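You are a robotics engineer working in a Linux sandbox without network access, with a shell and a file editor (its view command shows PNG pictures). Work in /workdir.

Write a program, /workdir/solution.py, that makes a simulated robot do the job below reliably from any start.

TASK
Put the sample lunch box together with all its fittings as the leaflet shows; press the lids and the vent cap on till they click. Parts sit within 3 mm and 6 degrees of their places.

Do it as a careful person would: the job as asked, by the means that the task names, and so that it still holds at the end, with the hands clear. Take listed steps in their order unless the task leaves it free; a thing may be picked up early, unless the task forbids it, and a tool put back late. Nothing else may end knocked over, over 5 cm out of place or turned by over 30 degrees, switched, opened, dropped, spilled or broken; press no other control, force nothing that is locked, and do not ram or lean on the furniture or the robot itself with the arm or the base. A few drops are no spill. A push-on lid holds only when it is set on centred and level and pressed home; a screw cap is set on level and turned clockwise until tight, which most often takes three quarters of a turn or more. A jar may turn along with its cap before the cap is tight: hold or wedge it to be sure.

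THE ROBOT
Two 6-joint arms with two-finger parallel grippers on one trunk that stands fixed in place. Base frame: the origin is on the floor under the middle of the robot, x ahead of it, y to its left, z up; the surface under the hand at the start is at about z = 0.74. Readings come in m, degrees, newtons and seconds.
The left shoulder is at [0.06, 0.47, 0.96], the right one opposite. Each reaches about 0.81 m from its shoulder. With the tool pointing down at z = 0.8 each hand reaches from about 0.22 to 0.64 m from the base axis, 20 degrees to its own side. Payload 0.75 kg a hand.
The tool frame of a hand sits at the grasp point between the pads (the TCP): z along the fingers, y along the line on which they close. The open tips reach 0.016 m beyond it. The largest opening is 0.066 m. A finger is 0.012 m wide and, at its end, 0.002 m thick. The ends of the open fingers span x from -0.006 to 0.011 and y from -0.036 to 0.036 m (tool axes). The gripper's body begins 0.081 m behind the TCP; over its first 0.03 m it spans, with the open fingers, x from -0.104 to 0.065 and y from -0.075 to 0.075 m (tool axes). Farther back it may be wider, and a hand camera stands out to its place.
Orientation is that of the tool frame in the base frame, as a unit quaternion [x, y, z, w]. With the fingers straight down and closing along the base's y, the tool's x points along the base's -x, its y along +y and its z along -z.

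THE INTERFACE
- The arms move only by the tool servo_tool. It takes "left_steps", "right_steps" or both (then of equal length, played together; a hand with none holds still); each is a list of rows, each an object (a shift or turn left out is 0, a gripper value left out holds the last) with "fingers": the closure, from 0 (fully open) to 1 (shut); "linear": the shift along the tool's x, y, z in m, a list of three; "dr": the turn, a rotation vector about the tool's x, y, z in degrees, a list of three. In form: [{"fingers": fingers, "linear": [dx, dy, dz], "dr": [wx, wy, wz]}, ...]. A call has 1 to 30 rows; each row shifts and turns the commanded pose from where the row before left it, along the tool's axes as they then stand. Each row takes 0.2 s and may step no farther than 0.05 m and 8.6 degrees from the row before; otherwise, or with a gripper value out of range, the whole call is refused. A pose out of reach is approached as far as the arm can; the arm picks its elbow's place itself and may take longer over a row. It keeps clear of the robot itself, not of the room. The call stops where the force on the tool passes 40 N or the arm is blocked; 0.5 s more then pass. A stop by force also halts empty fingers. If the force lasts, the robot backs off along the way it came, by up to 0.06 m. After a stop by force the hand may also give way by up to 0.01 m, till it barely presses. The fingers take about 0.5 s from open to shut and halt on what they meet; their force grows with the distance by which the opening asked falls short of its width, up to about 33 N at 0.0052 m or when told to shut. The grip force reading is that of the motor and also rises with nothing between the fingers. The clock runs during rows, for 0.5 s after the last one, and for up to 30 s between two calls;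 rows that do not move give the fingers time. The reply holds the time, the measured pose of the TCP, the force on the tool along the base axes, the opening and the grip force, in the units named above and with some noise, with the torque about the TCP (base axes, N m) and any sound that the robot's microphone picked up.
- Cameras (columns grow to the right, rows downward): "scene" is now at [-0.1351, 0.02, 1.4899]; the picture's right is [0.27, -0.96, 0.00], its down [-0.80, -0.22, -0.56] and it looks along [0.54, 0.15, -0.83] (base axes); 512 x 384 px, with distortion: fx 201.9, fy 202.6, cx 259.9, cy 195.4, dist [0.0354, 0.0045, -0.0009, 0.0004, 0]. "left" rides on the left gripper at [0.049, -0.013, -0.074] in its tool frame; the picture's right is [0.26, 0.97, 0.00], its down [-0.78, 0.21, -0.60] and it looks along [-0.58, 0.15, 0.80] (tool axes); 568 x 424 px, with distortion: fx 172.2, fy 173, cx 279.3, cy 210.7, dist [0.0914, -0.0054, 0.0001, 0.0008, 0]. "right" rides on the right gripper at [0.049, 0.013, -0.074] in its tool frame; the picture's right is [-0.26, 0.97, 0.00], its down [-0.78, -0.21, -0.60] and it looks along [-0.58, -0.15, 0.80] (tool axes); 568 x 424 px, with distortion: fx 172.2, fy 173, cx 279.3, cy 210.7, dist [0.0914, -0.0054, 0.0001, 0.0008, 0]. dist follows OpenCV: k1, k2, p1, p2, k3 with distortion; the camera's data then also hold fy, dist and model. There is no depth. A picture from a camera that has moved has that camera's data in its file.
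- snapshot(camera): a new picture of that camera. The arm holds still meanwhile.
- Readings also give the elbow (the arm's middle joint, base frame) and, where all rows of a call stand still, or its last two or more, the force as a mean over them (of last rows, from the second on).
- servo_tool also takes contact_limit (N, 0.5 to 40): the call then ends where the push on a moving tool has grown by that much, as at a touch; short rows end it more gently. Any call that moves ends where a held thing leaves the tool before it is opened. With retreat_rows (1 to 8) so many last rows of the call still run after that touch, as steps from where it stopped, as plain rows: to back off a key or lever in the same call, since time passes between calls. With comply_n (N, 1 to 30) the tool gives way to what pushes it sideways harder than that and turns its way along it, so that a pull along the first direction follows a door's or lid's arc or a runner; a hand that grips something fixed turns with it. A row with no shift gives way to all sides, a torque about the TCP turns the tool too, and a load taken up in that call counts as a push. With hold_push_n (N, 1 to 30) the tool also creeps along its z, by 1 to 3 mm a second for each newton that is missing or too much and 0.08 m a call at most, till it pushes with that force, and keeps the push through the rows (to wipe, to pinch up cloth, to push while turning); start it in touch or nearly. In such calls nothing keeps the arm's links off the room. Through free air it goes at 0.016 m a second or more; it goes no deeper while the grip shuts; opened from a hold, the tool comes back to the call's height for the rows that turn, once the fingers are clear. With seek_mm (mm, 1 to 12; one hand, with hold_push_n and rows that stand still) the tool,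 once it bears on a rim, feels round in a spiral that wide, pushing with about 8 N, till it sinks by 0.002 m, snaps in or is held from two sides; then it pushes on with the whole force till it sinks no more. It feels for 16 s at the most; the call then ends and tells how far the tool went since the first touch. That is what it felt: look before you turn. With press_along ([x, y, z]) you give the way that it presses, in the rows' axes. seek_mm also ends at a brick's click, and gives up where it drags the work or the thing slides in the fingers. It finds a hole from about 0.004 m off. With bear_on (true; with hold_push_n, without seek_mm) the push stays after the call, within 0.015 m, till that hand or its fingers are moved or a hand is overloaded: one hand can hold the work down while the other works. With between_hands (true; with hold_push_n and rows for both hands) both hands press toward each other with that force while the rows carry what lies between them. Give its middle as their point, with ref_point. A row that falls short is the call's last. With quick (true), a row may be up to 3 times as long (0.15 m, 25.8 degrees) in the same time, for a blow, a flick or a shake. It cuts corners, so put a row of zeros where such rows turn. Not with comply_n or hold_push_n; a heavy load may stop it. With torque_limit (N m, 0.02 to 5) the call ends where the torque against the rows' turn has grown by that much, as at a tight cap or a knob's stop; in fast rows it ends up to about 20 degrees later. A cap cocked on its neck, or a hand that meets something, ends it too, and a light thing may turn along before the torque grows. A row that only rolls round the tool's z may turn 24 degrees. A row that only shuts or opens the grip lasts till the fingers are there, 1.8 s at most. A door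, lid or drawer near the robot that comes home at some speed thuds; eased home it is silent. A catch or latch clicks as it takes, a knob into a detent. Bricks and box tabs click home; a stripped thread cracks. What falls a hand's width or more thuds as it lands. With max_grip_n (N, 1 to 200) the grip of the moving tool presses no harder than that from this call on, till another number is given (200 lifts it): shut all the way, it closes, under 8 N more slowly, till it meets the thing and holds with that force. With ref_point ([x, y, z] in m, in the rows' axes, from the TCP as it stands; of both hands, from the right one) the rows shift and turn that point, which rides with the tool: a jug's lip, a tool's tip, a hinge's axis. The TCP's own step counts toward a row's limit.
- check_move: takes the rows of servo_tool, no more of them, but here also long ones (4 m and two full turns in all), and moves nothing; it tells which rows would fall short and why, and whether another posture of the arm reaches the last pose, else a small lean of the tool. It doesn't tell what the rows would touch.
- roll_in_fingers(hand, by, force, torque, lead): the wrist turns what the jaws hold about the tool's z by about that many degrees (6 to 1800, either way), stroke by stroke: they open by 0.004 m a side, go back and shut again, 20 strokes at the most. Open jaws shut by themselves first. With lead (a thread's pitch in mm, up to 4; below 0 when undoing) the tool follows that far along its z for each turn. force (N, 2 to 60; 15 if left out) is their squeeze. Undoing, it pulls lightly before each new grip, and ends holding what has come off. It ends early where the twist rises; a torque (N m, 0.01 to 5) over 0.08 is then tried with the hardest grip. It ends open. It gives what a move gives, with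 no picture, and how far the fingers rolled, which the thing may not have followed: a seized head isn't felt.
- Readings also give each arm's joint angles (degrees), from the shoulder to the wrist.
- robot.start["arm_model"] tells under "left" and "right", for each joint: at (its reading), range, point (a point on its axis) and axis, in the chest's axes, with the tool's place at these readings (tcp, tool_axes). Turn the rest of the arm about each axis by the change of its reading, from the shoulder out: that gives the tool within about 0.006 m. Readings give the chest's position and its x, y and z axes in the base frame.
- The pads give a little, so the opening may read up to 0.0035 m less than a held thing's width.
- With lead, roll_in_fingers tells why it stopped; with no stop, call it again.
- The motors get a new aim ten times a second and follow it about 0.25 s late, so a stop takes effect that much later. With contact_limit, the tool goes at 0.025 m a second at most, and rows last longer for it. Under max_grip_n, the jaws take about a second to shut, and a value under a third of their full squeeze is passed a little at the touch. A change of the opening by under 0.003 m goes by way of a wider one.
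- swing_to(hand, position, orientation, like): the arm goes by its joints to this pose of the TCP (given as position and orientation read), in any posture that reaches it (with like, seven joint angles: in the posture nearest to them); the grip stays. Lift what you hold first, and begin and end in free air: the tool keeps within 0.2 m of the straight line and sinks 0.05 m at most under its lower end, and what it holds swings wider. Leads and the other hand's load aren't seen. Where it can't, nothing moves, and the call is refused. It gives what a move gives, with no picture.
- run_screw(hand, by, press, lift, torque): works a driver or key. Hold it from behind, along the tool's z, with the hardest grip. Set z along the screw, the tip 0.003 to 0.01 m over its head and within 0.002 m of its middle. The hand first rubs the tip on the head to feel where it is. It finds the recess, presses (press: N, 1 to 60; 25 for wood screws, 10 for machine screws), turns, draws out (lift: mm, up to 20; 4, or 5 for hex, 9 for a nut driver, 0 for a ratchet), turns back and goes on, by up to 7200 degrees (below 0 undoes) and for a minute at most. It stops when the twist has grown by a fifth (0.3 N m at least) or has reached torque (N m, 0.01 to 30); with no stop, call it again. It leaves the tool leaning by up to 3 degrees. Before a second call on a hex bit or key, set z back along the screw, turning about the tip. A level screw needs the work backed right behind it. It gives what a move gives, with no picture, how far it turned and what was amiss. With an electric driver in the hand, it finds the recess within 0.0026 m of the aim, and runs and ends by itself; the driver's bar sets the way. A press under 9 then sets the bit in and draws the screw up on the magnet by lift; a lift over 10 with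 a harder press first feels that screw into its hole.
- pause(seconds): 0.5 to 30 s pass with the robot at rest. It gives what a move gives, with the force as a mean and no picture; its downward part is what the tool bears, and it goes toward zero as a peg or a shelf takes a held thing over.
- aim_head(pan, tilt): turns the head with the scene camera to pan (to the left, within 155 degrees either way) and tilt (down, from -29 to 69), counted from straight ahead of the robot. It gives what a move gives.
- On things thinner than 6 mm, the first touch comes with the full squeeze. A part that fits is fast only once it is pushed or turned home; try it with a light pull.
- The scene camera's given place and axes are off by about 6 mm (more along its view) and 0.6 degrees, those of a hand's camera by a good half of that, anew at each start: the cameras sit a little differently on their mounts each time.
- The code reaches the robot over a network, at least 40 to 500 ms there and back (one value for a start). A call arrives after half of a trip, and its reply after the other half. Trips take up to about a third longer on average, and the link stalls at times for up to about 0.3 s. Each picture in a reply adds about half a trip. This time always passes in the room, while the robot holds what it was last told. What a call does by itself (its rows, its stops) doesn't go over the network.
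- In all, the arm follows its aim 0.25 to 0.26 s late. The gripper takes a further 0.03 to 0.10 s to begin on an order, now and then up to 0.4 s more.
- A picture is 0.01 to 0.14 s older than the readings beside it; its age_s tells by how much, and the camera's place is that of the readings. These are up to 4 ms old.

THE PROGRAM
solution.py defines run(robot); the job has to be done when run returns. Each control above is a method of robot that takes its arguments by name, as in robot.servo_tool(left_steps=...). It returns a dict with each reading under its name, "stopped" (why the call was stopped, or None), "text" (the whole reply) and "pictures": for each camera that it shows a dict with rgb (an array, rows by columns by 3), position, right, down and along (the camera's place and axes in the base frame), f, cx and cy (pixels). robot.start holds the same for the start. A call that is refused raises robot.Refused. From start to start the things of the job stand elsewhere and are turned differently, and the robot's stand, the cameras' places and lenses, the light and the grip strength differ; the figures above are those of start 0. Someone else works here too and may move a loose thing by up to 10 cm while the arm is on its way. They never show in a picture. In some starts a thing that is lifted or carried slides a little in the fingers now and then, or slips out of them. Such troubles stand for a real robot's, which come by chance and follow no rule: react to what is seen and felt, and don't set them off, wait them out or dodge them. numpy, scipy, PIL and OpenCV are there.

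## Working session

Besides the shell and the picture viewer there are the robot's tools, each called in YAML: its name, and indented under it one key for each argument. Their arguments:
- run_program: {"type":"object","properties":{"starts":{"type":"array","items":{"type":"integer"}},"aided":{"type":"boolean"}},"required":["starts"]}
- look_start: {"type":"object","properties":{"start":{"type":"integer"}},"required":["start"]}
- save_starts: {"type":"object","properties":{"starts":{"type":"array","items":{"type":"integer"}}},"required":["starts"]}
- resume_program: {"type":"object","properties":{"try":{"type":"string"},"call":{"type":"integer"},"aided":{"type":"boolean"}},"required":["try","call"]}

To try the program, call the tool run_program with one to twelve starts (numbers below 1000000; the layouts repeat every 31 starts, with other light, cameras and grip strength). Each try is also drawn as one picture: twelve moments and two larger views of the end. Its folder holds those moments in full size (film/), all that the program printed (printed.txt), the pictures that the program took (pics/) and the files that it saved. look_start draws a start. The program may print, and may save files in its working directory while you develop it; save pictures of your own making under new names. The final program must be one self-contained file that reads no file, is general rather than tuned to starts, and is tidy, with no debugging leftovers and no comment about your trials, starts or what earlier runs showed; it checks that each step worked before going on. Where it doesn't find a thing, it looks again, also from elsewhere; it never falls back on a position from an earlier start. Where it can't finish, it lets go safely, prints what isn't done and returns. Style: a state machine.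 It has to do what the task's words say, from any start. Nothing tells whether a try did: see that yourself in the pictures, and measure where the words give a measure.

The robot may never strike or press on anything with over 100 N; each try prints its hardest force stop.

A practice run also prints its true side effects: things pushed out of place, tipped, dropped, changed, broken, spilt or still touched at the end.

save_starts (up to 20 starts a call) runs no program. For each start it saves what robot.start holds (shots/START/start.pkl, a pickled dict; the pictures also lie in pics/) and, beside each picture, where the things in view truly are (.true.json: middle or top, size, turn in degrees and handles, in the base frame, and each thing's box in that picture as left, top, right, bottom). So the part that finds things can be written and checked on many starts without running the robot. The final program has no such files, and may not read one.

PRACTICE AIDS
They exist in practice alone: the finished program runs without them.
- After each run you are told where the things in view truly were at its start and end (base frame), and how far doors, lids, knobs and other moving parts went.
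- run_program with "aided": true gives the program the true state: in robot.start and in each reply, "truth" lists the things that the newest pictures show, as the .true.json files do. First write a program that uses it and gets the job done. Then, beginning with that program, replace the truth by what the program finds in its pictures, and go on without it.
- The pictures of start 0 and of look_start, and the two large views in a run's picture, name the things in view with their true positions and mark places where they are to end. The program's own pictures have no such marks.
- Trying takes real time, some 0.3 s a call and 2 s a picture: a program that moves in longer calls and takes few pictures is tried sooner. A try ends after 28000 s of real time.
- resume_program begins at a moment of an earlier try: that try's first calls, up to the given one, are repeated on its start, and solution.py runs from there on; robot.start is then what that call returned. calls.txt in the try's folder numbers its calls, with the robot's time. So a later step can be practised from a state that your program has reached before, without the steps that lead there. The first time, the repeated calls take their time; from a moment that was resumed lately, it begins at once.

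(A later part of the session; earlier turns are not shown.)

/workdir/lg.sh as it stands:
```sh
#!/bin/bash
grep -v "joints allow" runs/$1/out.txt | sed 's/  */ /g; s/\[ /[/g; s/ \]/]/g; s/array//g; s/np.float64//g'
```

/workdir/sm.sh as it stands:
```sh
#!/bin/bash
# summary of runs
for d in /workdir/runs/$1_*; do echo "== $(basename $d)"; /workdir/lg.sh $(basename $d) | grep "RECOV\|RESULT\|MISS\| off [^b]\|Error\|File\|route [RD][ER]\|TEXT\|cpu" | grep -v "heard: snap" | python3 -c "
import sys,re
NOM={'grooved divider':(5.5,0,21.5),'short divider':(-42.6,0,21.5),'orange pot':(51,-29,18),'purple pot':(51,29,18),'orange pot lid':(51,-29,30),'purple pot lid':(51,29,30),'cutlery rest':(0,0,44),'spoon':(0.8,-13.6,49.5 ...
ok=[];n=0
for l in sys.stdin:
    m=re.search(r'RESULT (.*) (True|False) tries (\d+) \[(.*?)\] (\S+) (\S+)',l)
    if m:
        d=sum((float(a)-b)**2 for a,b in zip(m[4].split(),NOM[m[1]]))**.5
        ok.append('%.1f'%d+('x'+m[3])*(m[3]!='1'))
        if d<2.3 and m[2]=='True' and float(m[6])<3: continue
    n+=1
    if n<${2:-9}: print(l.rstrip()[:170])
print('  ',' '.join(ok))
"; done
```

run_program:
  starts: [5,9,11,12,13,14,15,16]
  aided: true

```text
start 5: the program ran to its end; ended at 430 s after 235 calls; force stops 0; side effects: lunch cap orange is still touched; picture: runs/023_start5/film.png
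truly, at the start (base frame, m): sample lunch box middle [0.476, -0.032, 0.771], turned -90.0 degrees; grooved divider middle [0.522, 0.132, 0.744], turned -38.0 degrees; short divider middle [0.321, 0.167, 0.762], turned -99.0 degrees; orange sauce pot middle [0.333, -0.183, 0.754], turned 81.0 degrees; purple sauce pot middle [0.316, -0.323, 0.754], turned 36.0 degrees; cutlery rest middle [0.6, 0.243, 0.744], turned 174.0 degrees; thick spoon middle [0.332, -0.018, 0.746], turned -90.0 degrees; thick fork middle [0.378, -0.059, 0.746], turned -96.0 degrees; orange pot lid middle [0.51, -0.188, 0.746], turned -165.0 degrees; purple pot lid middle [0.413, -0.185, 0.746], turned -7.0 degrees; lunch box lid middle [0.638, -0.119, 0.757], turned -87.0 degrees; vent cap middle [0.368, -0.237, 0.748], turned -156.0 degrees; yuan sign middle [0.465, -0.367, 0.78], turned -90.0 degrees; nine numeral middle [0.465, -0.423, 0.78], turned -90.0 degrees; two numeral middle [0.385, -0.367, 0.78], turned -90.0 degrees; seven numeral middle [0.385, -0.423, 0.78], turned -90.0 degrees
truly, at the end (base frame, m): sample lunch box middle [0.476, -0.034, 0.771], turned -89.0 degrees; grooved divider middle [0.476, -0.04, 0.761], turned 1.0 degrees; short divider middle [0.475, 0.009, 0.761], turned 91.0 degrees; orange sauce pot middle [0.448, -0.085, 0.758], turned 101.0 degrees; purple sauce pot middle [0.505, -0.083, 0.758], turned -152.0 degrees; cutlery rest middle [0.6, 0.243, 0.744], turned 174.0 degrees; thick spoon middle [0.332, -0.018, 0.746], turned -90.0 degrees; thick fork middle [0.378, -0.059, 0.746], turned -96.0 degrees; orange pot lid middle [0.436, -0.179, 0.829], turned -84.0 degrees; purple pot lid middle [0.412, -0.186, 0.746], turned -6.0 degrees; lunch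 box lid middle [0.638, -0.119, 0.757], turned -87.0 degrees; vent cap middle [0.368, -0.237, 0.748], turned -156.0 degrees; yuan sign middle [0.465, -0.367, 0.78], turned -90.0 degrees; two numeral middle [0.385, -0.367, 0.78], turned -90.0 degrees; four numeral middle [0.545, -0.367, 0.78], turned -90.0 degrees; numeral holder middle [0.465, -0.395, 0.748], turned -90.0 degrees
The right arm is not parked: there is no room to lay the orange pot lid down.
Not fitted: orange pot lid, purple pot lid, cutlery rest, spoon, fork, box lid, vent cap, as there is no room to lay the orange pot lid down.

start 9: the program ran to its end; ended at 759 s after 451 calls; force stops 0; side effects: none; picture: runs/023_start9/film.png
truly, at the start (base frame, m): sample lunch box middle [0.463, 0.067, 0.771], turned -101.0 degrees; grooved divider middle [0.283, 0.111, 0.744], turned 87.0 degrees; short divider middle [0.355, 0.27, 0.762], turned -90.0 degrees; orange sauce pot middle [0.525, -0.081, 0.754], turned 92.0 degrees; purple sauce pot middle [0.301, -0.119, 0.754], turned 89.0 degrees; cutlery rest middle [0.558, 0.281, 0.744], turned 158.0 degrees; thick spoon middle [0.355, 0.019, 0.746], turned -89.0 degrees; thick fork middle [0.297, 0.362, 0.746], turned 93.0 degrees; orange pot lid middle [0.434, -0.078, 0.746], turned 171.0 degrees; purple pot lid middle [0.618, -0.116, 0.746], turned 105.0 degrees; lunch box lid middle [0.62, 0.06, 0.757], turned -90.0 degrees; vent cap middle [0.455, -0.169, 0.748], turned -124.0 degrees; two numeral middle [0.385, -0.267, 0.78], turned -90.0 degrees; yuan sign middle [0.465, -0.267, 0.78], turned -90.0 degrees; seven numeral middle [0.385, -0.323, 0.78], turned -90.0 degrees; nine numeral middle [0.465, -0.323,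 0.78], turned -90.0 degrees
truly, at the end (base frame, m): sample lunch box middle [0.46, 0.066, 0.771], turned -102.0 degrees; grooved divider middle [0.458, 0.06, 0.761], turned -11.0 degrees; cutlery rest middle [0.46, 0.065, 0.783], turned 79.0 degrees; thick spoon middle [0.446, 0.068, 0.789], turned -102.0 degrees; thick fork middle [0.474, 0.064, 0.789], turned -100.0 degrees; orange pot lid middle [0.421, 0.021, 0.77], turned 91.0 degrees; purple pot lid middle [0.478, 0.01, 0.77], turned 135.0 degrees; lunch box lid middle [0.46, 0.066, 0.813], turned -102.0 degrees; vent cap middle [0.46, 0.066, 0.83], turned -16.0 degrees; numeral rail middle [0.35, -0.51, 0.758], turned -90.0 degrees; seven numeral middle [0.385, -0.323, 0.78], turned -90.0 degrees; price stand base middle [0.475, -0.51, 0.751], turned -90.0 degrees; nine numeral middle [0.465, -0.323, 0.78], turned -90.0 degrees; yellow pane middle [0.532, 0.605, 0.811], turned -90.0 degrees; two numeral middle [0.385, -0.267, 0.78], turned -90.0 degrees; lantern roof middle [0.405, 0.66, 0.775], turned -90.0 degrees
The lunch box is put together.

start 11: the program ran to its end; ended at 815 s after 511 calls; force stops 0; side effects: none; picture: runs/023_start11/film.png
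truly, at the start (base frame, m): sample lunch box middle [0.424, 0.125, 0.771], turned -93.0 degrees; grooved divider middle [0.376, 0.332, 0.762], turned 88.0 degrees; short divider middle [0.335, 0.333, 0.762], turned -92.0 degrees; orange sauce pot middle [0.414, -0.094, 0.754], turned -159.0 degrees; purple sauce pot middle [0.353, -0.022, 0.754], turned 41.0 degrees; cutlery rest middle [0.527, 0.333, 0.744], turned 146.0 degrees; thick spoon middle [0.257, 0.097, 0.746], turned -84.0 degrees; thick fork middle [0.323, 0.164, 0.746], turned -86.0 degrees; orange pot lid middle [0.484, -0.065, 0.746], turned -110.0 degrees; purple pot lid middle [0.555, -0.028, 0.746], turned -134.0 degrees; lunch box lid middle [0.574, 0.13, 0.757], turned -89.0 degrees; vent cap middle [0.484, -0.141, 0.748], turned 153.0 degrees; two numeral middle [0.335, -0.217, 0.78], turned -90.0 degrees; yuan sign middle [0.415, -0.217, 0.78], turned -90.0 degrees; divider holder middle [0.357, 0.332, 0.748], turned -92.0 degrees; seven numeral middle [0.335, -0.273, 0.78], turned -90.0 degrees
truly, at the end (base frame, m): sample lunch box middle [0.437, 0.117, 0.771], turned -92.0 degrees; grooved divider middle [0.437, 0.112, 0.761], turned -2.0 degrees; cutlery rest middle [0.437, 0.117, 0.783], turned -92.0 degrees; thick spoon middle [0.423, 0.117, 0.789], turned -91.0 degrees; thick fork middle [0.451, 0.116, 0.789], turned -92.0 degrees; orange pot lid middle [0.406, 0.067, 0.77], turned 157.0 degrees; purple pot lid middle [0.464, 0.065, 0.77], turned -77.0 degrees; lunch box lid middle [0.437, 0.117, 0.813], turned -92.0 degrees; vent cap middle [0.437, 0.117, 0.83], turned -98.0 degrees; numeral rail middle [0.3, -0.46, 0.758], turned -90.0 degrees; price stand base middle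 [0.425, -0.46, 0.751], turned -90.0 degrees; divider holder middle [0.355, 0.333, 0.748], turned -92.0 degrees; seven numeral middle [0.335, -0.273, 0.78], turned -90.0 degrees; yellow pane middle [0.482, 0.655, 0.811], turned -90.0 degrees; nine numeral middle [0.415, -0.273, 0.78], turned -90.0 degrees; yellow pane middle [0.523, 0.655, 0.811], turned -90.0 degrees
The lunch box is put together.

start 12: the program ran to its end; ended at 887 s after 498 calls; force stops 0; side effects: none; picture: runs/023_start12/film.png
truly, at the start (base frame, m): sample lunch box middle [0.469, 0.002, 0.771], turned -93.0 degrees; grooved divider middle [0.555, 0.143, 0.744], turned 5.0 degrees; short divider middle [0.345, 0.214, 0.762], turned -75.0 degrees; orange sauce pot middle [0.541, -0.146, 0.754], turned 89.0 degrees; purple sauce pot middle [0.339, -0.211, 0.754], turned -165.0 degrees; cutlery rest middle [0.537, 0.292, 0.744], turned 58.0 degrees; thick spoon middle [0.306, 0.05, 0.746], turned -97.0 degrees; thick fork middle [0.363, 0.005, 0.746], turned -90.0 degrees; orange pot lid middle [0.63, -0.229, 0.746], turned 109.0 degrees; purple pot lid middle [0.321, -0.116, 0.746], turned -131.0 degrees; lunch box lid middle [0.62, 0.01, 0.757], turned -90.0 degrees; vent cap middle [0.465, -0.161, 0.748], turned -44.0 degrees; divider holder middle [0.367, 0.22, 0.748], turned -75.0 degrees; two numeral middle [0.385, -0.317, 0.78], turned -90.0 degrees; seven numeral middle [0.385, -0.373, 0.78], turned -90.0 degrees; yuan sign middle [0.465, -0.317, 0.78], turned -90.0 degrees
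truly, at the end (base frame, m): sample lunch box middle [0.482, -0.007, 0.771], turned -94.0 degrees; grooved divider middle [0.482, -0.012, 0.761], turned -4.0 degrees; orange sauce pot middle [0.449, -0.056, 0.758], turned 50.0 degrees; cutlery rest middle [0.482, -0.006, 0.783], turned -94.0 degrees; thick spoon middle [0.466, -0.008, 0.789], turned -92.0 degrees; thick fork middle [0.495, -0.007, 0.789], turned -93.0 degrees; orange pot lid middle [0.449, -0.056, 0.77], turned 70.0 degrees; purple pot lid middle [0.507, -0.059, 0.77], turned 33.0 degrees; lunch box lid middle [0.482, -0.007, 0.813], turned -94.0 degrees; vent cap middle [0.482, -0.007, 0.83], turned -8.0 degrees; seven numeral middle [0.385, -0.373, 0.78], turned -90.0 degrees; numeral rail middle [0.35, -0.56, 0.758], turned -90.0 degrees; nine numeral middle [0.465, -0.373, 0.78], turned -90.0 degrees; two numeral middle [0.385, -0.317, 0.78], turned -90.0 degrees; yellow pane middle [0.531, 0.555, 0.811], turned -90.0 degrees; lantern roof middle [0.405, 0.61, 0.775], turned -90.0 degrees
The lunch box is put together.

start 13: the program ran to its end; ended at 737 s after 437 calls; force stops 0; side effects: none; picture: runs/023_start13/film.png
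truly, at the start (base frame, m): sample lunch box middle [0.48, 0.06, 0.771], turned -90.0 degrees; grooved divider middle [0.335, 0.291, 0.744], turned -92.0 degrees; short divider middle [0.389, 0.27, 0.762], turned -88.0 degrees; orange sauce pot middle [0.369, -0.143, 0.754], turned 136.0 degrees; purple sauce pot middle [0.677, -0.105, 0.754], turned 107.0 degrees; cutlery rest middle [0.619, 0.266, 0.744], turned 138.0 degrees; thick spoon middle [0.332, 0.04, 0.746], turned -90.0 degrees; thick fork middle [0.374, 0.068, 0.746], turned -87.0 degrees; orange pot lid middle [0.46, -0.153, 0.746], turned -52.0 degrees; purple pot lid middle [0.593, -0.094, 0.746], turned -21.0 degrees; lunch box lid middle [0.645, 0.062, 0.757], turned -90.0 degrees; vent cap middle [0.351, -0.068, 0.748], turned -171.0 degrees; two numeral middle [0.385, -0.267, 0.78], turned -90.0 degrees; yuan sign middle [0.465, -0.267, 0.78], turned -90.0 degrees; seven numeral middle [0.385, -0.323, 0.78], turned -90.0 degrees; nine numeral middle [0.465, -0.323, 0.78], turned -90.0 degrees
truly, at the end (base frame, m): sample lunch box middle [0.47, 0.063, 0.771], turned -90.0 degrees; grooved divider middle [0.471, 0.058, 0.761], turned 0.0 degrees; purple sauce pot middle [0.499, 0.012, 0.758], turned 142.0 degrees; cutlery rest middle [0.47, 0.063, 0.783], turned 90.0 degrees; thick spoon middle [0.456, 0.062, 0.789], turned -89.0 degrees; thick fork middle [0.483, 0.063, 0.789], turned -90.0 degrees; orange pot lid middle [0.441, 0.012, 0.77], turned 174.0 degrees; purple pot lid middle [0.499, 0.012, 0.77], turned -51.0 degrees; lunch box lid middle [0.47, 0.063, 0.813], turned -90.0 degrees; vent cap middle [0.47, 0.063, 0.83], turned 138.0 degrees; numeral rail middle [0.35, -0.51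, 0.758], turned -90.0 degrees; seven numeral middle [0.385, -0.323, 0.78], turned -90.0 degrees; price stand base middle [0.475, -0.51, 0.751], turned -90.0 degrees; nine numeral middle [0.465, -0.323, 0.78], turned -90.0 degrees; yellow pane middle [0.532, 0.605, 0.811], turned -90.0 degrees; two numeral middle [0.385, -0.267, 0.78], turned -90.0 degrees
The lunch box is put together.

start 14: the program ran to its end; ended at 947 s after 523 calls; force stops 0; side effects: none; picture: runs/023_start14/film.png
truly, at the start (base frame, m): sample lunch box middle [0.48, 0.01, 0.771], turned -90.0 degrees; grooved divider middle [0.64, 0.242, 0.744], turned -120.0 degrees; short divider middle [0.322, 0.192, 0.762], turned -97.0 degrees; orange sauce pot middle [0.49, -0.212, 0.754], turned 146.0 degrees; purple sauce pot middle [0.318, -0.219, 0.754], turned -18.0 degrees; cutlery rest middle [0.501, 0.28, 0.744], turned -65.0 degrees; thick spoon middle [0.316, 0.028, 0.746], turned -84.0 degrees; thick fork middle [0.374, 0.02, 0.746], turned -79.0 degrees; orange pot lid middle [0.569, -0.176, 0.746], turned -173.0 degrees; purple pot lid middle [0.402, -0.164, 0.746], turned -97.0 degrees; lunch box lid middle [0.62, 0.01, 0.757], turned -90.0 degrees; vent cap middle [0.409, -0.252, 0.748], turned 44.0 degrees; divider holder middle [0.344, 0.19, 0.748], turned -97.0 degrees; two numeral middle [0.385, -0.317, 0.78], turned -90.0 degrees; yuan sign middle [0.465, -0.317, 0.78], turned -90.0 degrees; seven numeral middle [0.385, -0.373, 0.78], turned -90.0 degrees
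truly, at the end (base frame, m): sample lunch box middle [0.483, 0.014, 0.771], turned -88.0 degrees; grooved divider middle [0.483, 0.008, 0.761], turned 2.0 degrees; orange sauce pot middle [0.456, -0.038, 0.758], turned -30.0 degrees; cutlery rest middle [0.483, 0.015, 0.783], turned -88.0 degrees; thick spoon middle [0.47, 0.014, 0.789], turned -87.0 degrees; thick fork middle [0.496, 0.015, 0.789], turned -87.0 degrees; orange pot lid middle [0.456, -0.038, 0.77], turned 162.0 degrees; purple pot lid middle [0.514, -0.035, 0.77], turned 115.0 degrees; lunch box lid middle [0.483, 0.014, 0.813], turned -88.0 degrees; vent cap middle [0.483, 0.014, 0.83], turned -152.0 degrees; seven numeral middle [0.385, -0.373, 0.78], turned -90.0 degrees; numeral rail middle [0.35, -0.56, 0.758], turned -90.0 degrees; nine numeral middle [0.465, -0.373, 0.78], turned -90.0 degrees; two numeral middle [0.385, -0.317, 0.78], turned -90.0 degrees; yellow pane middle [0.532, 0.555, 0.811], turned -90.0 degrees; lantern roof middle [0.405, 0.61, 0.775], turned -90.0 degrees
The lunch box is put together.

start 15: the program ran to its end; ended at 829 s after 500 calls; force stops 0; side effects: none; picture: runs/023_start15/film.png
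truly, at the start (base frame, m): sample lunch box middle [0.41, -0.006, 0.771], turned -88.0 degrees; grooved divider middle [0.401, 0.169, 0.744], turned 83.0 degrees; short divider middle [0.261, 0.187, 0.762], turned -89.0 degrees; orange sauce pot middle [0.296, -0.111, 0.754], turned -62.0 degrees; purple sauce pot middle [0.305, -0.199, 0.754], turned -138.0 degrees; cutlery rest middle [0.545, 0.162, 0.744], turned 2.0 degrees; thick spoon middle [0.445, -0.193, 0.746], turned -10.0 degrees; thick fork middle [0.459, 0.28, 0.746], turned 156.0 degrees; orange pot lid middle [0.292, -0.039, 0.746], turned 159.0 degrees; purple pot lid middle [0.561, -0.197, 0.746], turned -134.0 degrees; lunch box lid middle [0.583, 0.01, 0.757], turned -91.0 degrees; vent cap middle [0.232, -0.216, 0.748], turned 145.0 degrees; two numeral middle [0.335, -0.317, 0.78], turned -90.0 degrees; yuan sign middle [0.415, -0.317, 0.78], turned -90.0 degrees; nine numeral middle [0.415, -0.373, 0.78], turned -90.0 degrees; seven numeral middle [0.335, -0.373, 0.78], turned -90.0 degrees
truly, at the end (base frame, m): sample lunch box middle [0.417, -0.054, 0.771], turned -89.0 degrees; grooved divider middle [0.418, -0.059, 0.761], turned 1.0 degrees; orange sauce pot middle [0.39, -0.106, 0.758], turned -41.0 degrees; cutlery rest middle [0.417, -0.054, 0.783], turned -88.0 degrees; thick spoon middle [0.404, -0.054, 0.789], turned -88.0 degrees; thick fork middle [0.431, -0.053, 0.789], turned -89.0 degrees; orange pot lid middle [0.39, -0.106, 0.77], turned -18.0 degrees; purple pot lid middle [0.448, -0.104, 0.77], turned 174.0 degrees; lunch box lid middle [0.417, -0.054, 0.813], turned -89.0 degrees; vent cap middle [0.417, -0.054, 0.83], turned 6.0 degrees; seven numeral middle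 [0.335, -0.373, 0.78], turned -90.0 degrees; yellow pane middle [0.482, 0.555, 0.811], turned -90.0 degrees; nine numeral middle [0.415, -0.373, 0.78], turned -90.0 degrees; numeral rail middle [0.3, -0.56, 0.758], turned -90.0 degrees; two numeral middle [0.335, -0.317, 0.78], turned -90.0 degrees; yellow pane middle [0.523, 0.555, 0.811], turned -90.0 degrees
The lunch box is put together.

start 16: the program ran to its end; ended at 735 s after 444 calls; force stops 0; side effects: none; picture: runs/023_start16/film.png
truly, at the start (base frame, m): sample lunch box middle [0.474, 0.018, 0.771], turned -95.0 degrees; grooved divider middle [0.518, 0.264, 0.744], turned -14.0 degrees; short divider middle [0.332, 0.223, 0.762], turned -88.0 degrees; orange sauce pot middle [0.367, -0.069, 0.754], turned -94.0 degrees; purple sauce pot middle [0.323, -0.246, 0.754], turned -90.0 degrees; cutlery rest middle [0.532, 0.186, 0.744], turned -2.0 degrees; thick spoon middle [0.299, 0.006, 0.746], turned -89.0 degrees; thick fork middle [0.369, 0.056, 0.746], turned -89.0 degrees; orange pot lid middle [0.616, -0.185, 0.746], turned 61.0 degrees; purple pot lid middle [0.438, -0.157, 0.746], turned -76.0 degrees; lunch box lid middle [0.64, 0.014, 0.757], turned 83.0 degrees; vent cap middle [0.35, -0.152, 0.748], turned -129.0 degrees; divider holder middle [0.354, 0.223, 0.748], turned -88.0 degrees; two numeral middle [0.385, -0.317, 0.78], turned -90.0 degrees; seven numeral middle [0.385, -0.373, 0.78], turned -90.0 degrees; yuan sign middle [0.465, -0.317, 0.78], turned -90.0 degrees
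truly, at the end (base frame, m): sample lunch box middle [0.475, 0.011, 0.771], turned -95.0 degrees; grooved divider middle [0.475, 0.006, 0.761], turned -5.0 degrees; cutlery rest middle [0.475, 0.01, 0.783], turned -95.0 degrees; thick spoon middle [0.46, 0.011, 0.789], turned -95.0 degrees; thick fork middle [0.489, 0.008, 0.789], turned -96.0 degrees; orange pot lid middle [0.441, -0.036, 0.77], turned 13.0 degrees; purple pot lid middle [0.498, -0.042, 0.77], turned -31.0 degrees; lunch box lid middle [0.475, 0.011, 0.813], turned 85.0 degrees; vent cap middle [0.475, 0.011, 0.83], turned -154.0 degrees; seven numeral middle [0.385, -0.373, 0.78], turned -90.0 degrees; numeral rail middle [0.35, -0.56, 0.758], turned -90.0 degrees; nine numeral middle [0.465, -0.373, 0.78], turned -90.0 degrees; two numeral middle [0.385, -0.317, 0.78], turned -90.0 degrees; yellow pane middle [0.532, 0.555, 0.811], turned -90.0 degrees; lantern roof middle [0.405, 0.61, 0.775], turned -90.0 degrees; yuan sign middle [0.465, -0.317, 0.78], turned -90.0 degrees
The lunch box is put together.
```

```bash
cd /workdir; ./sm.sh 023 10
```

```text
== 023_start11
440 TEXT stopped in row 9 (left hand): the held thing left the tool; the commanded pose is now the measured one
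440 RECOVER !! the left arm was halted
546 RESULT spoon False tries 1 [-1.3 -14.1 49.] 0.00 0 [43. 56.]
546 RECOVER !! the spoon doesn't sit well
692 RECOVER !! the box lid doesn't go into its place
814 cpu 115.81
   0.8 1.0 0.7 0.5 0.2x3 1.3x2 1.7x3 2.2 1.3 1.6 0.4 1.0
== 023_start12
605 RESULT spoon False tries 1 [2.5 -13.9 49.] 0.00 0 [43. 56.]
605 RECOVER !! the spoon doesn't sit well
645 RESULT spoon True tries 1 [0.9 -13. 51.] 2.00 14 [42. 61.]
706 RESULT fork False tries 5 [2.2 12.2 49.] 0.00 0 [43. 56.]
706 RECOVER !! the fork doesn't sit well
749 route DRAG left 62.02 open 0 at [87.3 1.3 12.5] tilt 36.00 [626.9 123.7]
887 cpu 118.87
   1.0 0.8 0.9 1.0 0.9x5 1.2 1.4 1.8 1.6 2.0x5 1.9 0.4 1.0
== 023_start13
355 route RELAY right 46.97 open 46 at [0. -0. 24.5] tilt 44.98 [295. 15.]
737 cpu 108.66
   0.7 0.6 0.5 1.0 0.5 1.2x2 1.4 0.6 1.8 0.4 1.0
== 023_start14
174 route DRAG left 131.44 open 0 at [45.2 6.4 18.6] tilt 12.00 [593.5 181.4]
272 TEXT stopped in row 8 (left hand): the held thing left the tool; the commanded pose is now the measured one
272 RECOVER !! the left arm was halted
754 route DRAG left 83.85 open 0 at [86.2 1.4 12.9] tilt 24.00 [613.6 120.7]
816 route DRAG left 82.41 open 0 at [86.2 1.4 12.9] tilt 24.00 [612.5 132.2]
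947 cpu 152.69
   0.7 0.6 0.0 1.0 1.0 1.2x2 1.4 1.4 1.7 0.4x2 1.0
== 023_start15
77 RECOVER !! the box is not where it was
615 RESULT spoon True tries 1 [-1.5 -13. 49.] -1.00 0 [43. 56.]
656 RESULT fork False tries 1 [-0.6 12. 49.] 0.00 0 [43. 56.]
656 RECOVER !! the fork doesn't sit well
686 RESULT fork False tries 1 [2.2 13. 49.] 0.00 0 [43. 56.]
686 RECOVER !! the fork doesn't sit well
828 cpu 136.23
   0.7 0.8 0.2 0.2 0.2 1.2 1.4 2.4 2.2 1.6 0.9 0.4 1.0
== 023_start16
537 RESULT spoon False tries 1 [2.1 -12.9 49.] 0.00 0 [43. 56.]
537 RECOVER !! the spoon doesn't sit well
601 route DRAG left 68.58 open 0 at [86.4 2.2 12.5] tilt 36.00 [646.1 120.8]
735 cpu 104.99
   0.9 0.8 0.7 0.8 0.7 0.6 1.0 1.6 0.9 1.0 0.4 1.0x2
== 023_start5
397 TEXT stopped in row 16 (right hand): the held thing left the tool; the commanded pose is now the measured one
397 RECOVER !! the right arm was halted
428 RECOVER !! the orange pot lid can't be set down as it is held
430 RECOVER !! there is no room to lay the orange pot lid down
430 RECOVER !! there is no room to lay the orange pot lid down
430 RECOVER !! there is no room to lay the orange pot lid down
430 RECOVER !! there is no room to lay the orange pot lid down
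430 RECOVER !! there is no room to lay the orange pot lid down
430 RECOVER !! there is no room to lay the orange pot lid down
   0.7 0.7 0.5 1.7
== 023_start9
429 route RELAY right 51.71 open 51 at [-0. 0. 9.2] tilt 30.03 [310. 0.]
612 RESULT fork False tries 1 [2.4 13.7 49.] 0.00 0 [43. 56.]
612 RECOVER !! the fork doesn't sit well
650 RESULT fork True tries 1 [-0.9 15.1 49.] 1.00 0 [43. 56.]
758 cpu 116.94
   0.6 1.0x3 1.2 0.4 0.6 0.6 1.8 0.7 1.7 2.3 0.4 1.0x2
```

```bash
cd /workdir && ls && wc -l src/*.py && cat src/n_job.py
```

```text
ba.py
ba2.py
bundle.py
cal.py
cols.py
core.py
det.py
exp
fitarm.py
fitbox.py
fitbox2.py
fitfing.py
fitfing2.py
fitshape.py
fric.py
geo.py
leaf.py
lg.sh
lint.py
mk.sh
mont.py
off.py
old
pics
refit.py
reg.py
rs.py
runs
shots
show.py
sl.py
sl2.py
sm.sh
solution.py
src
start0
sub.py
t.py
t2.py
t3.py
t4.py
t5.py
t6.py
tab.py
up.py
v
zs.py
   111 src/a_geometry.py
   117 src/b_shapes.py
   239 src/c_parts.py
   232 src/d_vision.py
    69 src/e_kinematics.py
   176 src/f_arm.py
    54 src/g_room.py
    47 src/h_calibration.py
   182 src/i_planning.py
    72 src/j_bench.py
   190 src/k_finding.py
   258 src/m_hands.py
   255 src/n_job.py
  2002 total


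# ---------------------------------------------------------------- the state machine

State = Enum("State", "CALIBRATE CHOOSE SEARCH INSPECT PLAN APPROACH DRAG PICK HAND_OVER LAY_DOWN BRING LOWER PRESS "
                      "RELEASE CHECK RECOVER FINISH END")


class Job:
    """Each state is a method of the same name, which does one step and gives the next state."""

    SURVEY = ((305, 180, -12, 15), (370, 120, -4, -20), (490, 190, 8, 30), (440, 320, -4, 0))
    CALIBRATION = ((0, 0, 220, 66), (-30, -65, 200, 66), (30, -130, 200, 50), (0, 0, 160, 66), (30, 65, 200, 40),
                   (-30, 130, 200, 66))
    FEELING = [(0, 0)] * 3 + [(0, 0.9), (0.9, 0), (0, -0.9), (-0.9, 0), (1.2, 1.2), (-1.2, -1.2), (1.2, -1.2), (-1.2, 1.2)]
    PATIENCE = 10

    def __init__(self, robot):
        self.robot = robot
        self.arms = [Arm(robot, "left"), Arm(robot, "right")]
        self.bench = Bench()
        self.hands = Hands(self.arms, self.bench)
        self.calibrated = self.ribs_known = False
        self.part = self.route = self.arm = self.trouble = self.missing = None
        self.setbacks = self.tries = 0

    def run(self):
        state = State.CALIBRATE
        while state is not State.END:
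            try:
                state = getattr(self, state.name.lower())()
            except (Trouble, self.robot.Refused) as trouble:
                self.trouble, self.setbacks = trouble, self.setbacks + 1
                state = State.RECOVER if self.setbacks < self.PATIENCE + 4 else State.FINISH

    def survey(self, aside=0.0):
        """Pictures of the whole table, each with the arm that took it."""
        shots = []
        for arm, (x, y, tilt, roll) in itertools.product(self.arms[::-1], self.SURVEY):
            pose = shift(x, 20 + (y + aside) * arm.outward, 1025) @ spin(Y, 180 - tilt) @ spin(Z, roll * arm.outward)
            self.hands.go(arm, arm.angles_for(pose), WIDEST)
            shots.append((arm, arm.look().picture))
        return shots

    def calibrate(self):
        """Finds the box, calibrates both arms on it and on their fingers, and finds everything else."""
        bench, box = self.bench, self.bench.box
        for arm in self.arms:
            arm.swing(self.hands.home(arm))
        shots = self.survey(-30 * (self.setbacks % 3))
        for arm in self.arms:
            arm.tint = table_tint(views_of(shot for shot in shots if shot[0] is arm))
        box.local = None
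        box.pose = Finder(bench, views_of(shots)).roughly(box)
        calibration, close_shots, seen = Calibration(self.arms, box), [], []
        for arm, picture in shots:
            calibration.learn_fingers(arm, picture, WIDEST)
        for arm, (forearm, roll, distance, opening) in itertools.product(self.arms, self.CALIBRATION):
            angles, _ = viewpoint(arm, bench.room(), box.middle, distance, lambda angles, sights: (
                abs(angles[:, [3, 5]] - (forearm, roll)).sum(1) / 2 + 0.7 * angle_between(sights, -Z)
                + np.maximum(50 - angles[:, 2], 0)))
            self.hands.go(arm, angles, opening)
            close_shots.append((arm, arm.look().picture))
            calibration.learn_fingers(*close_shots[-1], arm.opening)
            seen.append(calibration.learn_box(*close_shots[-1], arm.opening))
            if seen[-3:].count(False) == 3 or seen[-6:].count(False) > 3:
                raise Trouble("the box is not where it was")
        box.pose = max((box.pose @ turned for turned in TWOFOLD), key=lambda pose: sum(
            Matcher(view, box.shape).refine(pose, pose, spread(1, 1, 1, 0.5, 0.5, 0.5)).support for view in views_of(close_shots)))
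        Finder(bench, views_of(shots), box.middle, 420).take_stock()
        if len(bench.known()) < len(bench.things):
            Finder(bench, views_of(shots + self.survey(50)), box.middle, 420).take_stock()
        self.calibrated = True
        return State.CHOOSE

    def choose(self):
        """Takes up the first part that isn't fitted yet."""
        part = next((part for part in self.bench.parts if not part.fitted), None)
        if part is not self.part:
            self.part, self.setbacks = part, 0
        if part is None:
            return State.FINISH
        if self.missing or part.local is None:
            return State.SEARCH
        if isinstance(part.carrier, Arm):
            return State.BRING
        return State.INSPECT if part is self.bench.grooved else State.PLAN

    def search(self):
        """Looks for a thing around where it was, then over the whole table."""
        thing = self.missing or self.part
        if not any(finder.relocate(thing) for finder in self.finders(thing)):
            raise Trouble(f"the {thing.name} is not to be found")
        self.missing = None
        return State.CHOOSE

    def finders(self, thing):
        if thing.placed:
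            middle = np.r_[thing.middle[:2], TABLE]
            views = [self.hands.view(middle, 230, -Z + 0.45 * side * Y + 0.2 * X) for side in (-1, 1)]
            yield Finder(self.bench, views, middle, 170)
        yield Finder(self.bench, views_of(self.survey(60 * (int(self.setbacks + 1) % 3 - 1))))

    def inspect(self):
        """Looks closely how the grooved divider lies; ribs that don't show are underneath."""
        part, before = self.part, self.part.pose
        along = unit(part.pose[:3, 0] * (1, 1, 0))
        views = [self.hands.view(part.middle, 140, *(-Z + 0.65 * (end * along + side * np.cross(Z, along)) for end in (-1, 1)))
                 for side in (-1, 1)]
        if not Finder(self.bench, views, part.middle, 50).relocate(part):
            raise Lost(part)
        self.ribs_known = read_ribs(part, views)
        if not self.ribs_known and part.pose[2, 2] > 0.8:
            raise Trouble("the divider's ribs are not to be seen")
        if not self.ribs_known:
            part.pose = min(part.pose @ FLIPS, key=lambda pose: 3 * pose[2, 1] - pose[:3, 0] @ before[:3, 0])
        return State.PLAN

    def plan(self):
        self.route = Planner(self.arms, self.bench, self.part).best()
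        if np.isinf(self.route.cost):
            self.missing = self.part
            raise Trouble(f"the {self.part.name} is out of reach")
        self.arm = self.route.arm
        return State.APPROACH

    def approach(self):
        """Goes over the part and sees that it still lies as the plan has it."""
        arm, part, route = self.arm, self.part, self.route
        if part is self.bench.lid and route.way is Way.DIRECT:
            reach = Reach(arm, self.bench.room(part), part, part.goal, [Grasp(route.hold.pose, route.hold.width, 0)], 3)
            self.hands.go(arm, arm.angles_for(shift(z=25) @ part.goal @ reach.hold(0).pose), WIDEST)
            self.bench.require(arm.look(), self.bench.box, resting_doubt(SAME, 4, 3))
        planned = part.pose
        height = 45 if route.way is Way.DRAG else RISE
        self.hands.go(arm, arm.angles_for(shift(z=height) @ planned @ route.hold.pose), WIDEST)
        self.bench.require(arm.look(), part, resting_doubt(planned, 5, 5))
        if max(apart(planned, part.pose)) > 9:
            raise Trouble(f"the {part.name} lies differently")
        return State.DRAG if route.way is Way.DRAG else State.PICK

    def drag(self):
        self.hands.drag(self.arm, self.part, self.route.hold, self.route.spot)
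        self.missing, self.setbacks = self.part, self.setbacks + 1
        return State.SEARCH if self.setbacks < self.PATIENCE else State.FINISH

    def pick(self):
        self.hands.pick(self.arm, self.part, self.route.hold)
        return {Way.DIRECT: State.BRING, Way.HAND_OVER: State.HAND_OVER, Way.RELAY: State.LAY_DOWN}[self.route.way]

    def hand_over(self):
        if self.part is self.bench.grooved and not self.ribs_known:
            self.ribs_known = read_ribs(self.part, [self.hands.show_ribs(self.arm)])
            if not self.ribs_known:
                raise Trouble("the divider's ribs are not to be seen")
            self.arm.note_hold()
        self.arm = self.hands.hand_over(self.arm)
        return State.BRING

    def lay_down(self):
        self.hands.lay_down(self.arm, self.route.spot)
        self.setbacks += 0.5
        return State.CHOOSE if self.setbacks < self.PATIENCE else State.FINISH

    def bring(self):
        self.hands.bring(self.arm)
        self.tries = 0
        return State.LOWER

    def lower(self):
        """Tries the seat; where the part is held up, it tries again a little to one side."""
        if self.tries == len(self.FEELING):
            raise Trouble(f"the {self.part.name} doesn't go into its place")
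        self.tries += 1
        if not self.hands.lower(self.arm, shift(*self.FEELING[self.tries - 1])):
            return State.LOWER
        return State.PRESS if self.part.snaps else State.RELEASE

    def press(self):
        """Presses ever harder till the part clicks."""
        for force in (15, 22, 29, 35):
            if self.arm.clicks:
                break
            self.arm.push(force)
        return State.RELEASE if self.arm.clicks else State.LOWER

    def release(self):
        self.hands.let_go(self.arm, self.part.base)
        self.part.pose = self.part.goal
        self.hands.rise(self.arm)
        return State.CHECK

    def check(self):
        """Sees whether the part sits in its seat."""
        bench, part = self.bench, self.part
        self.arm.grip(WIDEST)
        view = self.arm.look()
        if part is not bench.lid:
            bench.refit(view, bench.landmark, resting_doubt(SAME, 4, 3))
        if not (bench.refit(view, part, resting_doubt(SAME, 1.5, 1.5)) or part.snaps
                or bench.refit(view, part, (3, 3, 3, 4, 4, 3))):
            raise Lost(part)
        distance, angle = apart(part.pose, part.goal)
        if not part.snaps and (distance > 2 + 0.25 * self.setbacks + part.plate or angle > 5):
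            part.ride(None, part.pose)
            raise Trouble(f"the {part.name} doesn't sit well")
        part.fitted = True
        if part is bench.lid:
            bench.close()
        else:
            part.pose = between(part.goal, part.pose, 0.5)
        return State.CHOOSE

    def recover(self):
        """Gets the hands clear and starts the part anew; a load is kept only while the box is looked for."""
        if isinstance(self.trouble, Lost):
            self.missing = self.trouble.thing
        for arm in sorted(self.arms, key=self.hands.holds):
            arm.anchored &= not isinstance(self.trouble, Halted)
            if arm.load is not None and not self.hands.holds(arm):
                self.missing = arm.load
            self.hands.withdraw(arm)
        if self.setbacks >= self.PATIENCE:
            return State.FINISH
        for arm in self.arms:
            if arm.load is not None and self.missing is not self.bench.landmark:
                self.arm, self.route = arm, self.way_out(arm)
                return State.LAY_DOWN
        return State.CHOOSE if self.calibrated else State.CALIBRATE

    def way_out(self, arm):
        """The route to a free spot for an arm's load."""
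        grasp = Grasp(inverse(arm.load.local), arm.hold.width, 0)
        route = cheapest(Planner(self.arms, self.bench, arm.load).relays([arm], [grasp]))
        if np.isinf(route.cost):
            raise Trouble(f"there is no room to lay the {arm.load.name} down")
        return route

    def finish(self):
        """Lays down what is still held, clears the hands and tells what is left undone."""
        for arm in sorted(self.arms, key=self.hands.holds):
            try:
                self.hands.withdraw(arm)
                if arm.load is not None:
                    self.hands.lay_down(arm, self.way_out(arm).spot)
                self.hands.park(arm)
            except (Trouble, self.robot.Refused) as trouble:
                print(f"The {arm.side} arm is not parked: {trouble}.")
        undone = [part.name for part in self.bench.parts if not part.fitted]
        print(f"Not fitted: {', '.join(undone)}, as {self.trouble}." if undone else "The lunch box is put together.")
        return State.END


def run(robot):
    Job(robot).run()
```

```bash
cd /workdir && cat src/m_hands.py
```

```text
# ---------------------------------------------------------------- handling

class Hands:
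    """What the two arms do with things."""

    DETOURS = sorted(itertools.product((0, 12, 25), (0, 5, 10, 16, 24, 34)), key=sum)
    # How far a load may be from where it was gripped, along and about the tool's axes.
    GRIPPED = (0.6, 0.25, 0.6, 0.5, 0.9, 0.4)
    DROOPED = (1.5, 0.25, 2, 0.6, 3.5, 0.4)
    SLID = (4, 0.25, 4, 0.5, 8, 0.4)

    def __init__(self, arms, bench):
        self.arms, self.bench = arms, bench

    def other(self, arm):
        return self.arms[arm is self.arms[0]]

    @staticmethod
    def home(arm):
        return arm.angles_for(shift(330, 470 * arm.outward, 1030) @ DOWN)

    @staticmethod
    def hull(arm, opening=None):
        """Points on a hand and on its load, in the tool frame."""
        points = hand_points(max(arm.opening, opening or 0))
        return points if arm.load is None else np.r_[points, carry(arm.load.local, arm.load.shape.edges[::3, 0])]

    def park(self, arm):
        if abs(arm.angles - self.home(arm)).max() > 10:
            self.travel(arm, self.home(arm))

    def go(self, arm, angles, opening=None):
        """Takes one arm somewhere, with the other out of its way."""
        self.park(self.other(arm))
        self.travel(arm, angles, opening)

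    def travel(self, arm, goal, opening=None):
        """Goes by the joints, in an arch that clears the things on the table and the other hand."""
        if not arm.anchored:
            arm.swing(np.clip(arm.angles, Linkage.LOW, Linkage.HIGH))
        room, hull, other, start = self.bench.room(), self.hull(arm, opening), self.other(arm), arm.angles
        neighbour = cKDTree(np.r_[carry(other.pose, self.hull(other)), other.forearm(other.angles)])

        def path(shares, out, up):
            arch = np.sin(np.pi * shares)[:, None] * (out * arm.outward, -up, 0.6 * up, 0, 0.4 * up, 0)
            return np.clip(start + shares[:, None] * (goal - start) + arch, Linkage.LOW - 3, Linkage.HIGH + 3)

        def gap(angles):
            points = np.r_[carry(arm.pose_at(angles), hull[::3]), arm.forearm(angles)]
            return neighbour.query(points, distance_upper_bound=40)[0].min()

        shares = np.linspace(0, 1, int(abs(goal - start).max() / 3) + 12)[1:-1]
        margins = 22 * np.sin(np.pi * shares)
        for ends, detour in itertools.product((0, 0.15), self.DETOURS):
            stations = list(zip(path(shares, *detour), margins))
            sunk = np.array([shift(z=-margin) @ arm.pose_at(angles) for angles, margin in stations])
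            if (room.clearance(sunk[abs(shares - 0.5) < 0.5 - ends], hull).min() > 0
                    and all(gap(angles) > 8 + margin for angles, margin in stations)):
                speed = abs(np.diff(path(shares, *detour), axis=0)).max(0) * len(shares)
                arm.follow(path(eased(int(max(speed / (4.5, 4, 5, 7, 7, 7))) + 2), *detour), opening)
                arm.relax()
                return
        raise Trouble(f"the {arm.side} arm finds no free way")

    def view(self, target, distance, *sights):
        """A picture of a point, as nearly along one of the sights as a free hand can take it."""
        def wish(_, lines):
            return 2 * np.min([angle_between(lines, sight) for sight in sights], axis=0)

        room = self.bench.room()
        options = [(*viewpoint(arm, room, target, distance, wish), arm) for arm in self.arms if arm.load is None]
        angles, _, arm = min(options, key=lambda option: option[1] + 0.05 * norm(option[2].pose[:3, 3] - target))
        if angles is None:
            raise Trouble("no camera gets near enough")
        self.go(arm, angles, WIDEST)
        return arm.look()

    def rise(self, arm, height=RISE):
        """Goes straight up, as far of the height as the joints allow."""
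        goals = [shift(z=height * share) @ arm.pose for share in (1, 0.8, 0.6, 0.4)]
        arm.line(next((goal for goal in goals if np.isfinite(strain(arm, goal, slack=3))), goals[-1]), pace=14)

    def withdraw(self, arm):
        """Takes a hand away from whatever it is near, and opens it if it has lost its load."""
        if arm.load is not None and not self.holds(arm):
            self.let_go(arm, self.other(arm) if self.other(arm).load is arm.load else None)
        if arm.load is None and apart(arm.pose, self.other(arm).pose)[0] < 130:
            arm.line(arm.pose @ BACK_OFF)
        lowest = carry(arm.pose, self.hull(arm))[:, 2].min() - TABLE
        if lowest < RISE:
            self.rise(arm, RISE + 5 - lowest)

    def close_on(self, arm, thing, hold, way, doubt):
        """From where it sees the thing, the hand closes in against the direction `way` and grips it."""
        def above(height):
            return shift(*height * way) @ thing.pose @ hold.pose

        near = carry(inverse(hold.pose), thing.shape.edges[:, 0]) - TIP
        depth = (near[abs(near[:, 0]) < 25] @ (way @ above(0)[:3, :3])).max(initial=0) + 4
        hover = min(depth + 12, 40)
        room = self.bench.room(thing)
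        openings = [min(hold.width + extra, WIDEST) for extra in (30, 16)]
        arm.line(above(hover), opening=next(
            (wide for wide in openings if room.clearance([above(hover)], hand_points(wide))[0] > 1), hold.opening))
        self.bench.require(arm.look(), thing, doubt)
        arm.grip(hold.opening + 8 * isinstance(thing.carrier, Arm))
        arm.line(above(hover - 9), above(0), pace=8)
        if arm.short_of(above(0), way) > np.clip(depth / 3, 1.2, 3.2):
            arm.line(above(0), touching=True)
        if arm.short_of(above(0), way) > 3.5:
            raise Trouble(f"the fingers don't get down to the {thing.name}")
        arm.relax()
        arm.grip(0)
        missed = to_twist(inverse(above(0)) @ arm.pose) * (1, 0, 1, 0, 1, 0)
        arm.load, arm.hold = thing, hold._replace(pose=squared(hold.pose) @ from_twist(missed))
        thing.carrier, thing.local = arm, inverse(arm.hold.pose)
        self.feel_load(arm)

    def pick(self, arm, thing, hold):
        self.close_on(arm, thing, hold, Z, resting_doubt(thing.pose, 1.5, 1.2))
        self.rise(arm)
        self.see_load(arm, arm.look())

    @staticmethod
    def holds(arm):
        return arm.load is not None and max(arm.hold.width - 5, 0.4) < arm.opening < arm.hold.width + 3

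    def feel_load(self, arm):
        if not self.holds(arm):
            raise Lost(arm.load)

    def see_load(self, arm, view):
        """Looks how the load sits in the fingers; True if it has slid."""
        self.feel_load(arm)
        thing = arm.load
        thing.local = inverse(arm.hold.pose)
        tight = self.bench.fit(view, thing, self.DROOPED if thing.plate else self.GRIPPED)
        loose = self.bench.fit(view, thing, self.SLID)
        moved = norm(carry(loose.pose - tight.pose, thing.shape.corners), axis=1).max()
        if loose.support > max(tight.support + 0.14, 0.45) and moved > 1.5:
            thing.pose = loose.pose
            arm.note_hold()
            return True
        if tight.support > 0.42:
            thing.pose = tight.pose
        return False

    def orient(self, arm, place):
        """Chooses which of its turns the load takes at a place, and how far the fingers can open there."""
        thing = arm.load
        grasp = Grasp(inverse(thing.local), arm.hold.width, 0)
        reaches = (Reach(arm, self.bench.room(thing), thing, place, [grasp], slack) for slack in (0, 2, 4, 6))
        reach = next((reach for reach in reaches if np.isfinite(reach.costs[0])), None)
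        if reach is None:
            raise Trouble(f"the {thing.name} can't be set down as it is held")
        arm.hold = reach.hold(0)._replace(pose=reach.turns[0] @ arm.hold.pose)
        thing.local = thing.local @ inverse(reach.turns[0])

    def let_go(self, arm, carrier=None):
        arm.load.ride(carrier, arm.load.pose)
        arm.load = None
        arm.relax()
        arm.grip(arm.hold.opening)

    def lay_down(self, arm, spot):
        self.orient(arm, spot)
        thing = arm.load
        self.go(arm, arm.angles_for(shift(z=RISE) @ spot @ inverse(thing.local)))
        self.see_load(arm, arm.look())
        arm.line(*(shift(z=height) @ spot @ inverse(thing.local) for height in (10, -1.5)), pace=10, touching=True)
        self.let_go(arm)
        thing.pose = spot
        self.rise(arm)

    def drag(self, arm, thing, hold, spot):
        """Pulls a thing along the table under the shut fingertips."""
        start, end = thing.pose @ hold.pose, spot @ hold.pose
        arm.line(shift(z=12) @ start, opening=0)
        arm.line(start, pace=5, touching=True, force=5)
        arm.line(shift(z=arm.short_of(start)) @ end, pace=5, touching=True, force=5)
        thing.pose = spot
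        self.rise(arm, 45)

    def meet(self, giver, stations, costs):
        """Brings the other hand near the best of some poses that are given in the load's frame."""
        taker, thing = self.other(giver), giver.load
        place, index = meeting(giver, taker, self.bench.room(), stations, costs)
        self.go(giver, giver.angles_for(place @ inverse(thing.local)))
        self.see_load(giver, giver.look())
        self.travel(taker, taker.angles_for(place @ stations[index] @ BACK_OFF), 50)
        return index

    def show_ribs(self, giver):
        """A picture of the grooved divider's far side, taken by the other hand."""
        taker, thing = self.other(giver), giver.load
        stations = np.array([shift(0, 4, 17.5) @ spin(Z, side) @ spin(X, 90) @ spin(Z, roll) @ shift(z=-125)
                             @ spin(X, -22) @ inverse(taker.mount) for side in (-30, -15, 15, 30) for roll in range(0, 360, 36)])
        self.meet(giver, stations, np.zeros(len(stations)))
        view = taker.look()
        if not self.bench.refit(view, thing, (3, 3, 3, 1, 1, 1)):
            raise Trouble(f"the {taker.side} hand doesn't see the {thing.name}")
        return view

    def hand_over(self, giver):
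        """Passes the load to the other hand, in a grasp by which it can be fitted."""
        taker, thing = self.other(giver), giver.load
        put = Reach(taker, self.bench.room(), thing, thing.goal)
        usable = np.flatnonzero(np.isfinite(put.costs))
        holds = [hold._replace(pose=turned @ hold.pose) for hold in map(put.hold, usable) for turned in thing.turns]
        costs = np.repeat(put.costs[usable], len(thing.turns))
        hold = holds[self.meet(giver, np.array([hold.pose for hold in holds]), costs)]
        if not self.bench.refit(taker.look(), thing, (3, 3, 3, 1, 1, 1)):
            raise Trouble(f"the {taker.side} hand doesn't see the {thing.name}")
        self.close_on(taker, thing, hold._replace(opening=hold.width + 10), -taker.pose[:3, 2], (1.5, 1.5, 1.5, 0.5, 0.5, 0.5))
        giver.load = None
        giver.grip(giver.hold.width + 16)
        giver.line(giver.pose @ BACK_OFF, pace=12)
        self.park(giver)
        self.see_load(taker, taker.look())
        return taker

    def over_seat(self, arm, height, offset=SAME):
        return shift(z=height) @ arm.load.goal @ offset @ inverse(arm.load.local)

    def bring(self, arm):
        """Takes the load to just above where it begins to touch its seat."""
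        thing, bench = arm.load, self.bench
        self.orient(arm, thing.goal)
        arm.clicks = 0
        self.go(arm, arm.angles_for(self.over_seat(arm, RISE)))
        self.aim(arm, (6, 6, 0.7, 0.4, 0.4, 4))
        arm.line(*(self.over_seat(arm, height, thing.entry) for height in (RISE - 5, thing.lead + 11)), pace=14)

    def aim(self, arm, doubt):
        """Looks at the load and at the box, which only its lid hides."""
        view = arm.look()
        if self.see_load(arm, view):
            self.orient(arm, arm.load.goal)
        if arm.load is not self.bench.lid:
            self.bench.require(view, self.bench.landmark, doubt)

    def lower(self, arm, offset):
        """Sets the load into its seat; False if it is held up on the way."""
        thing = arm.load
        arm.line(self.over_seat(arm, thing.lead + 10), pace=14)
        self.aim(arm, (2.5, 2.5, 0.6, 0.3, 0.3, 1.5))
        arm.line(self.over_seat(arm, thing.lead + 2, offset), pace=5)
        for height in [*np.arange(thing.lead - 7, 4, -14), -1.5]:
            arm.line(self.over_seat(arm, height, offset), pace=5, touching=True)
            self.feel_load(arm)
            allowed = 7 if thing.plate and height < 0 else 4.8 if thing.snaps else 3.2
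            if arm.short_of(self.over_seat(arm, max(height, 0))) > allowed:
                return False
        if not thing.snaps:
            arm.line(self.over_seat(arm, arm.short_of(self.over_seat(arm, 0)), offset), touching=True)
        return True
```

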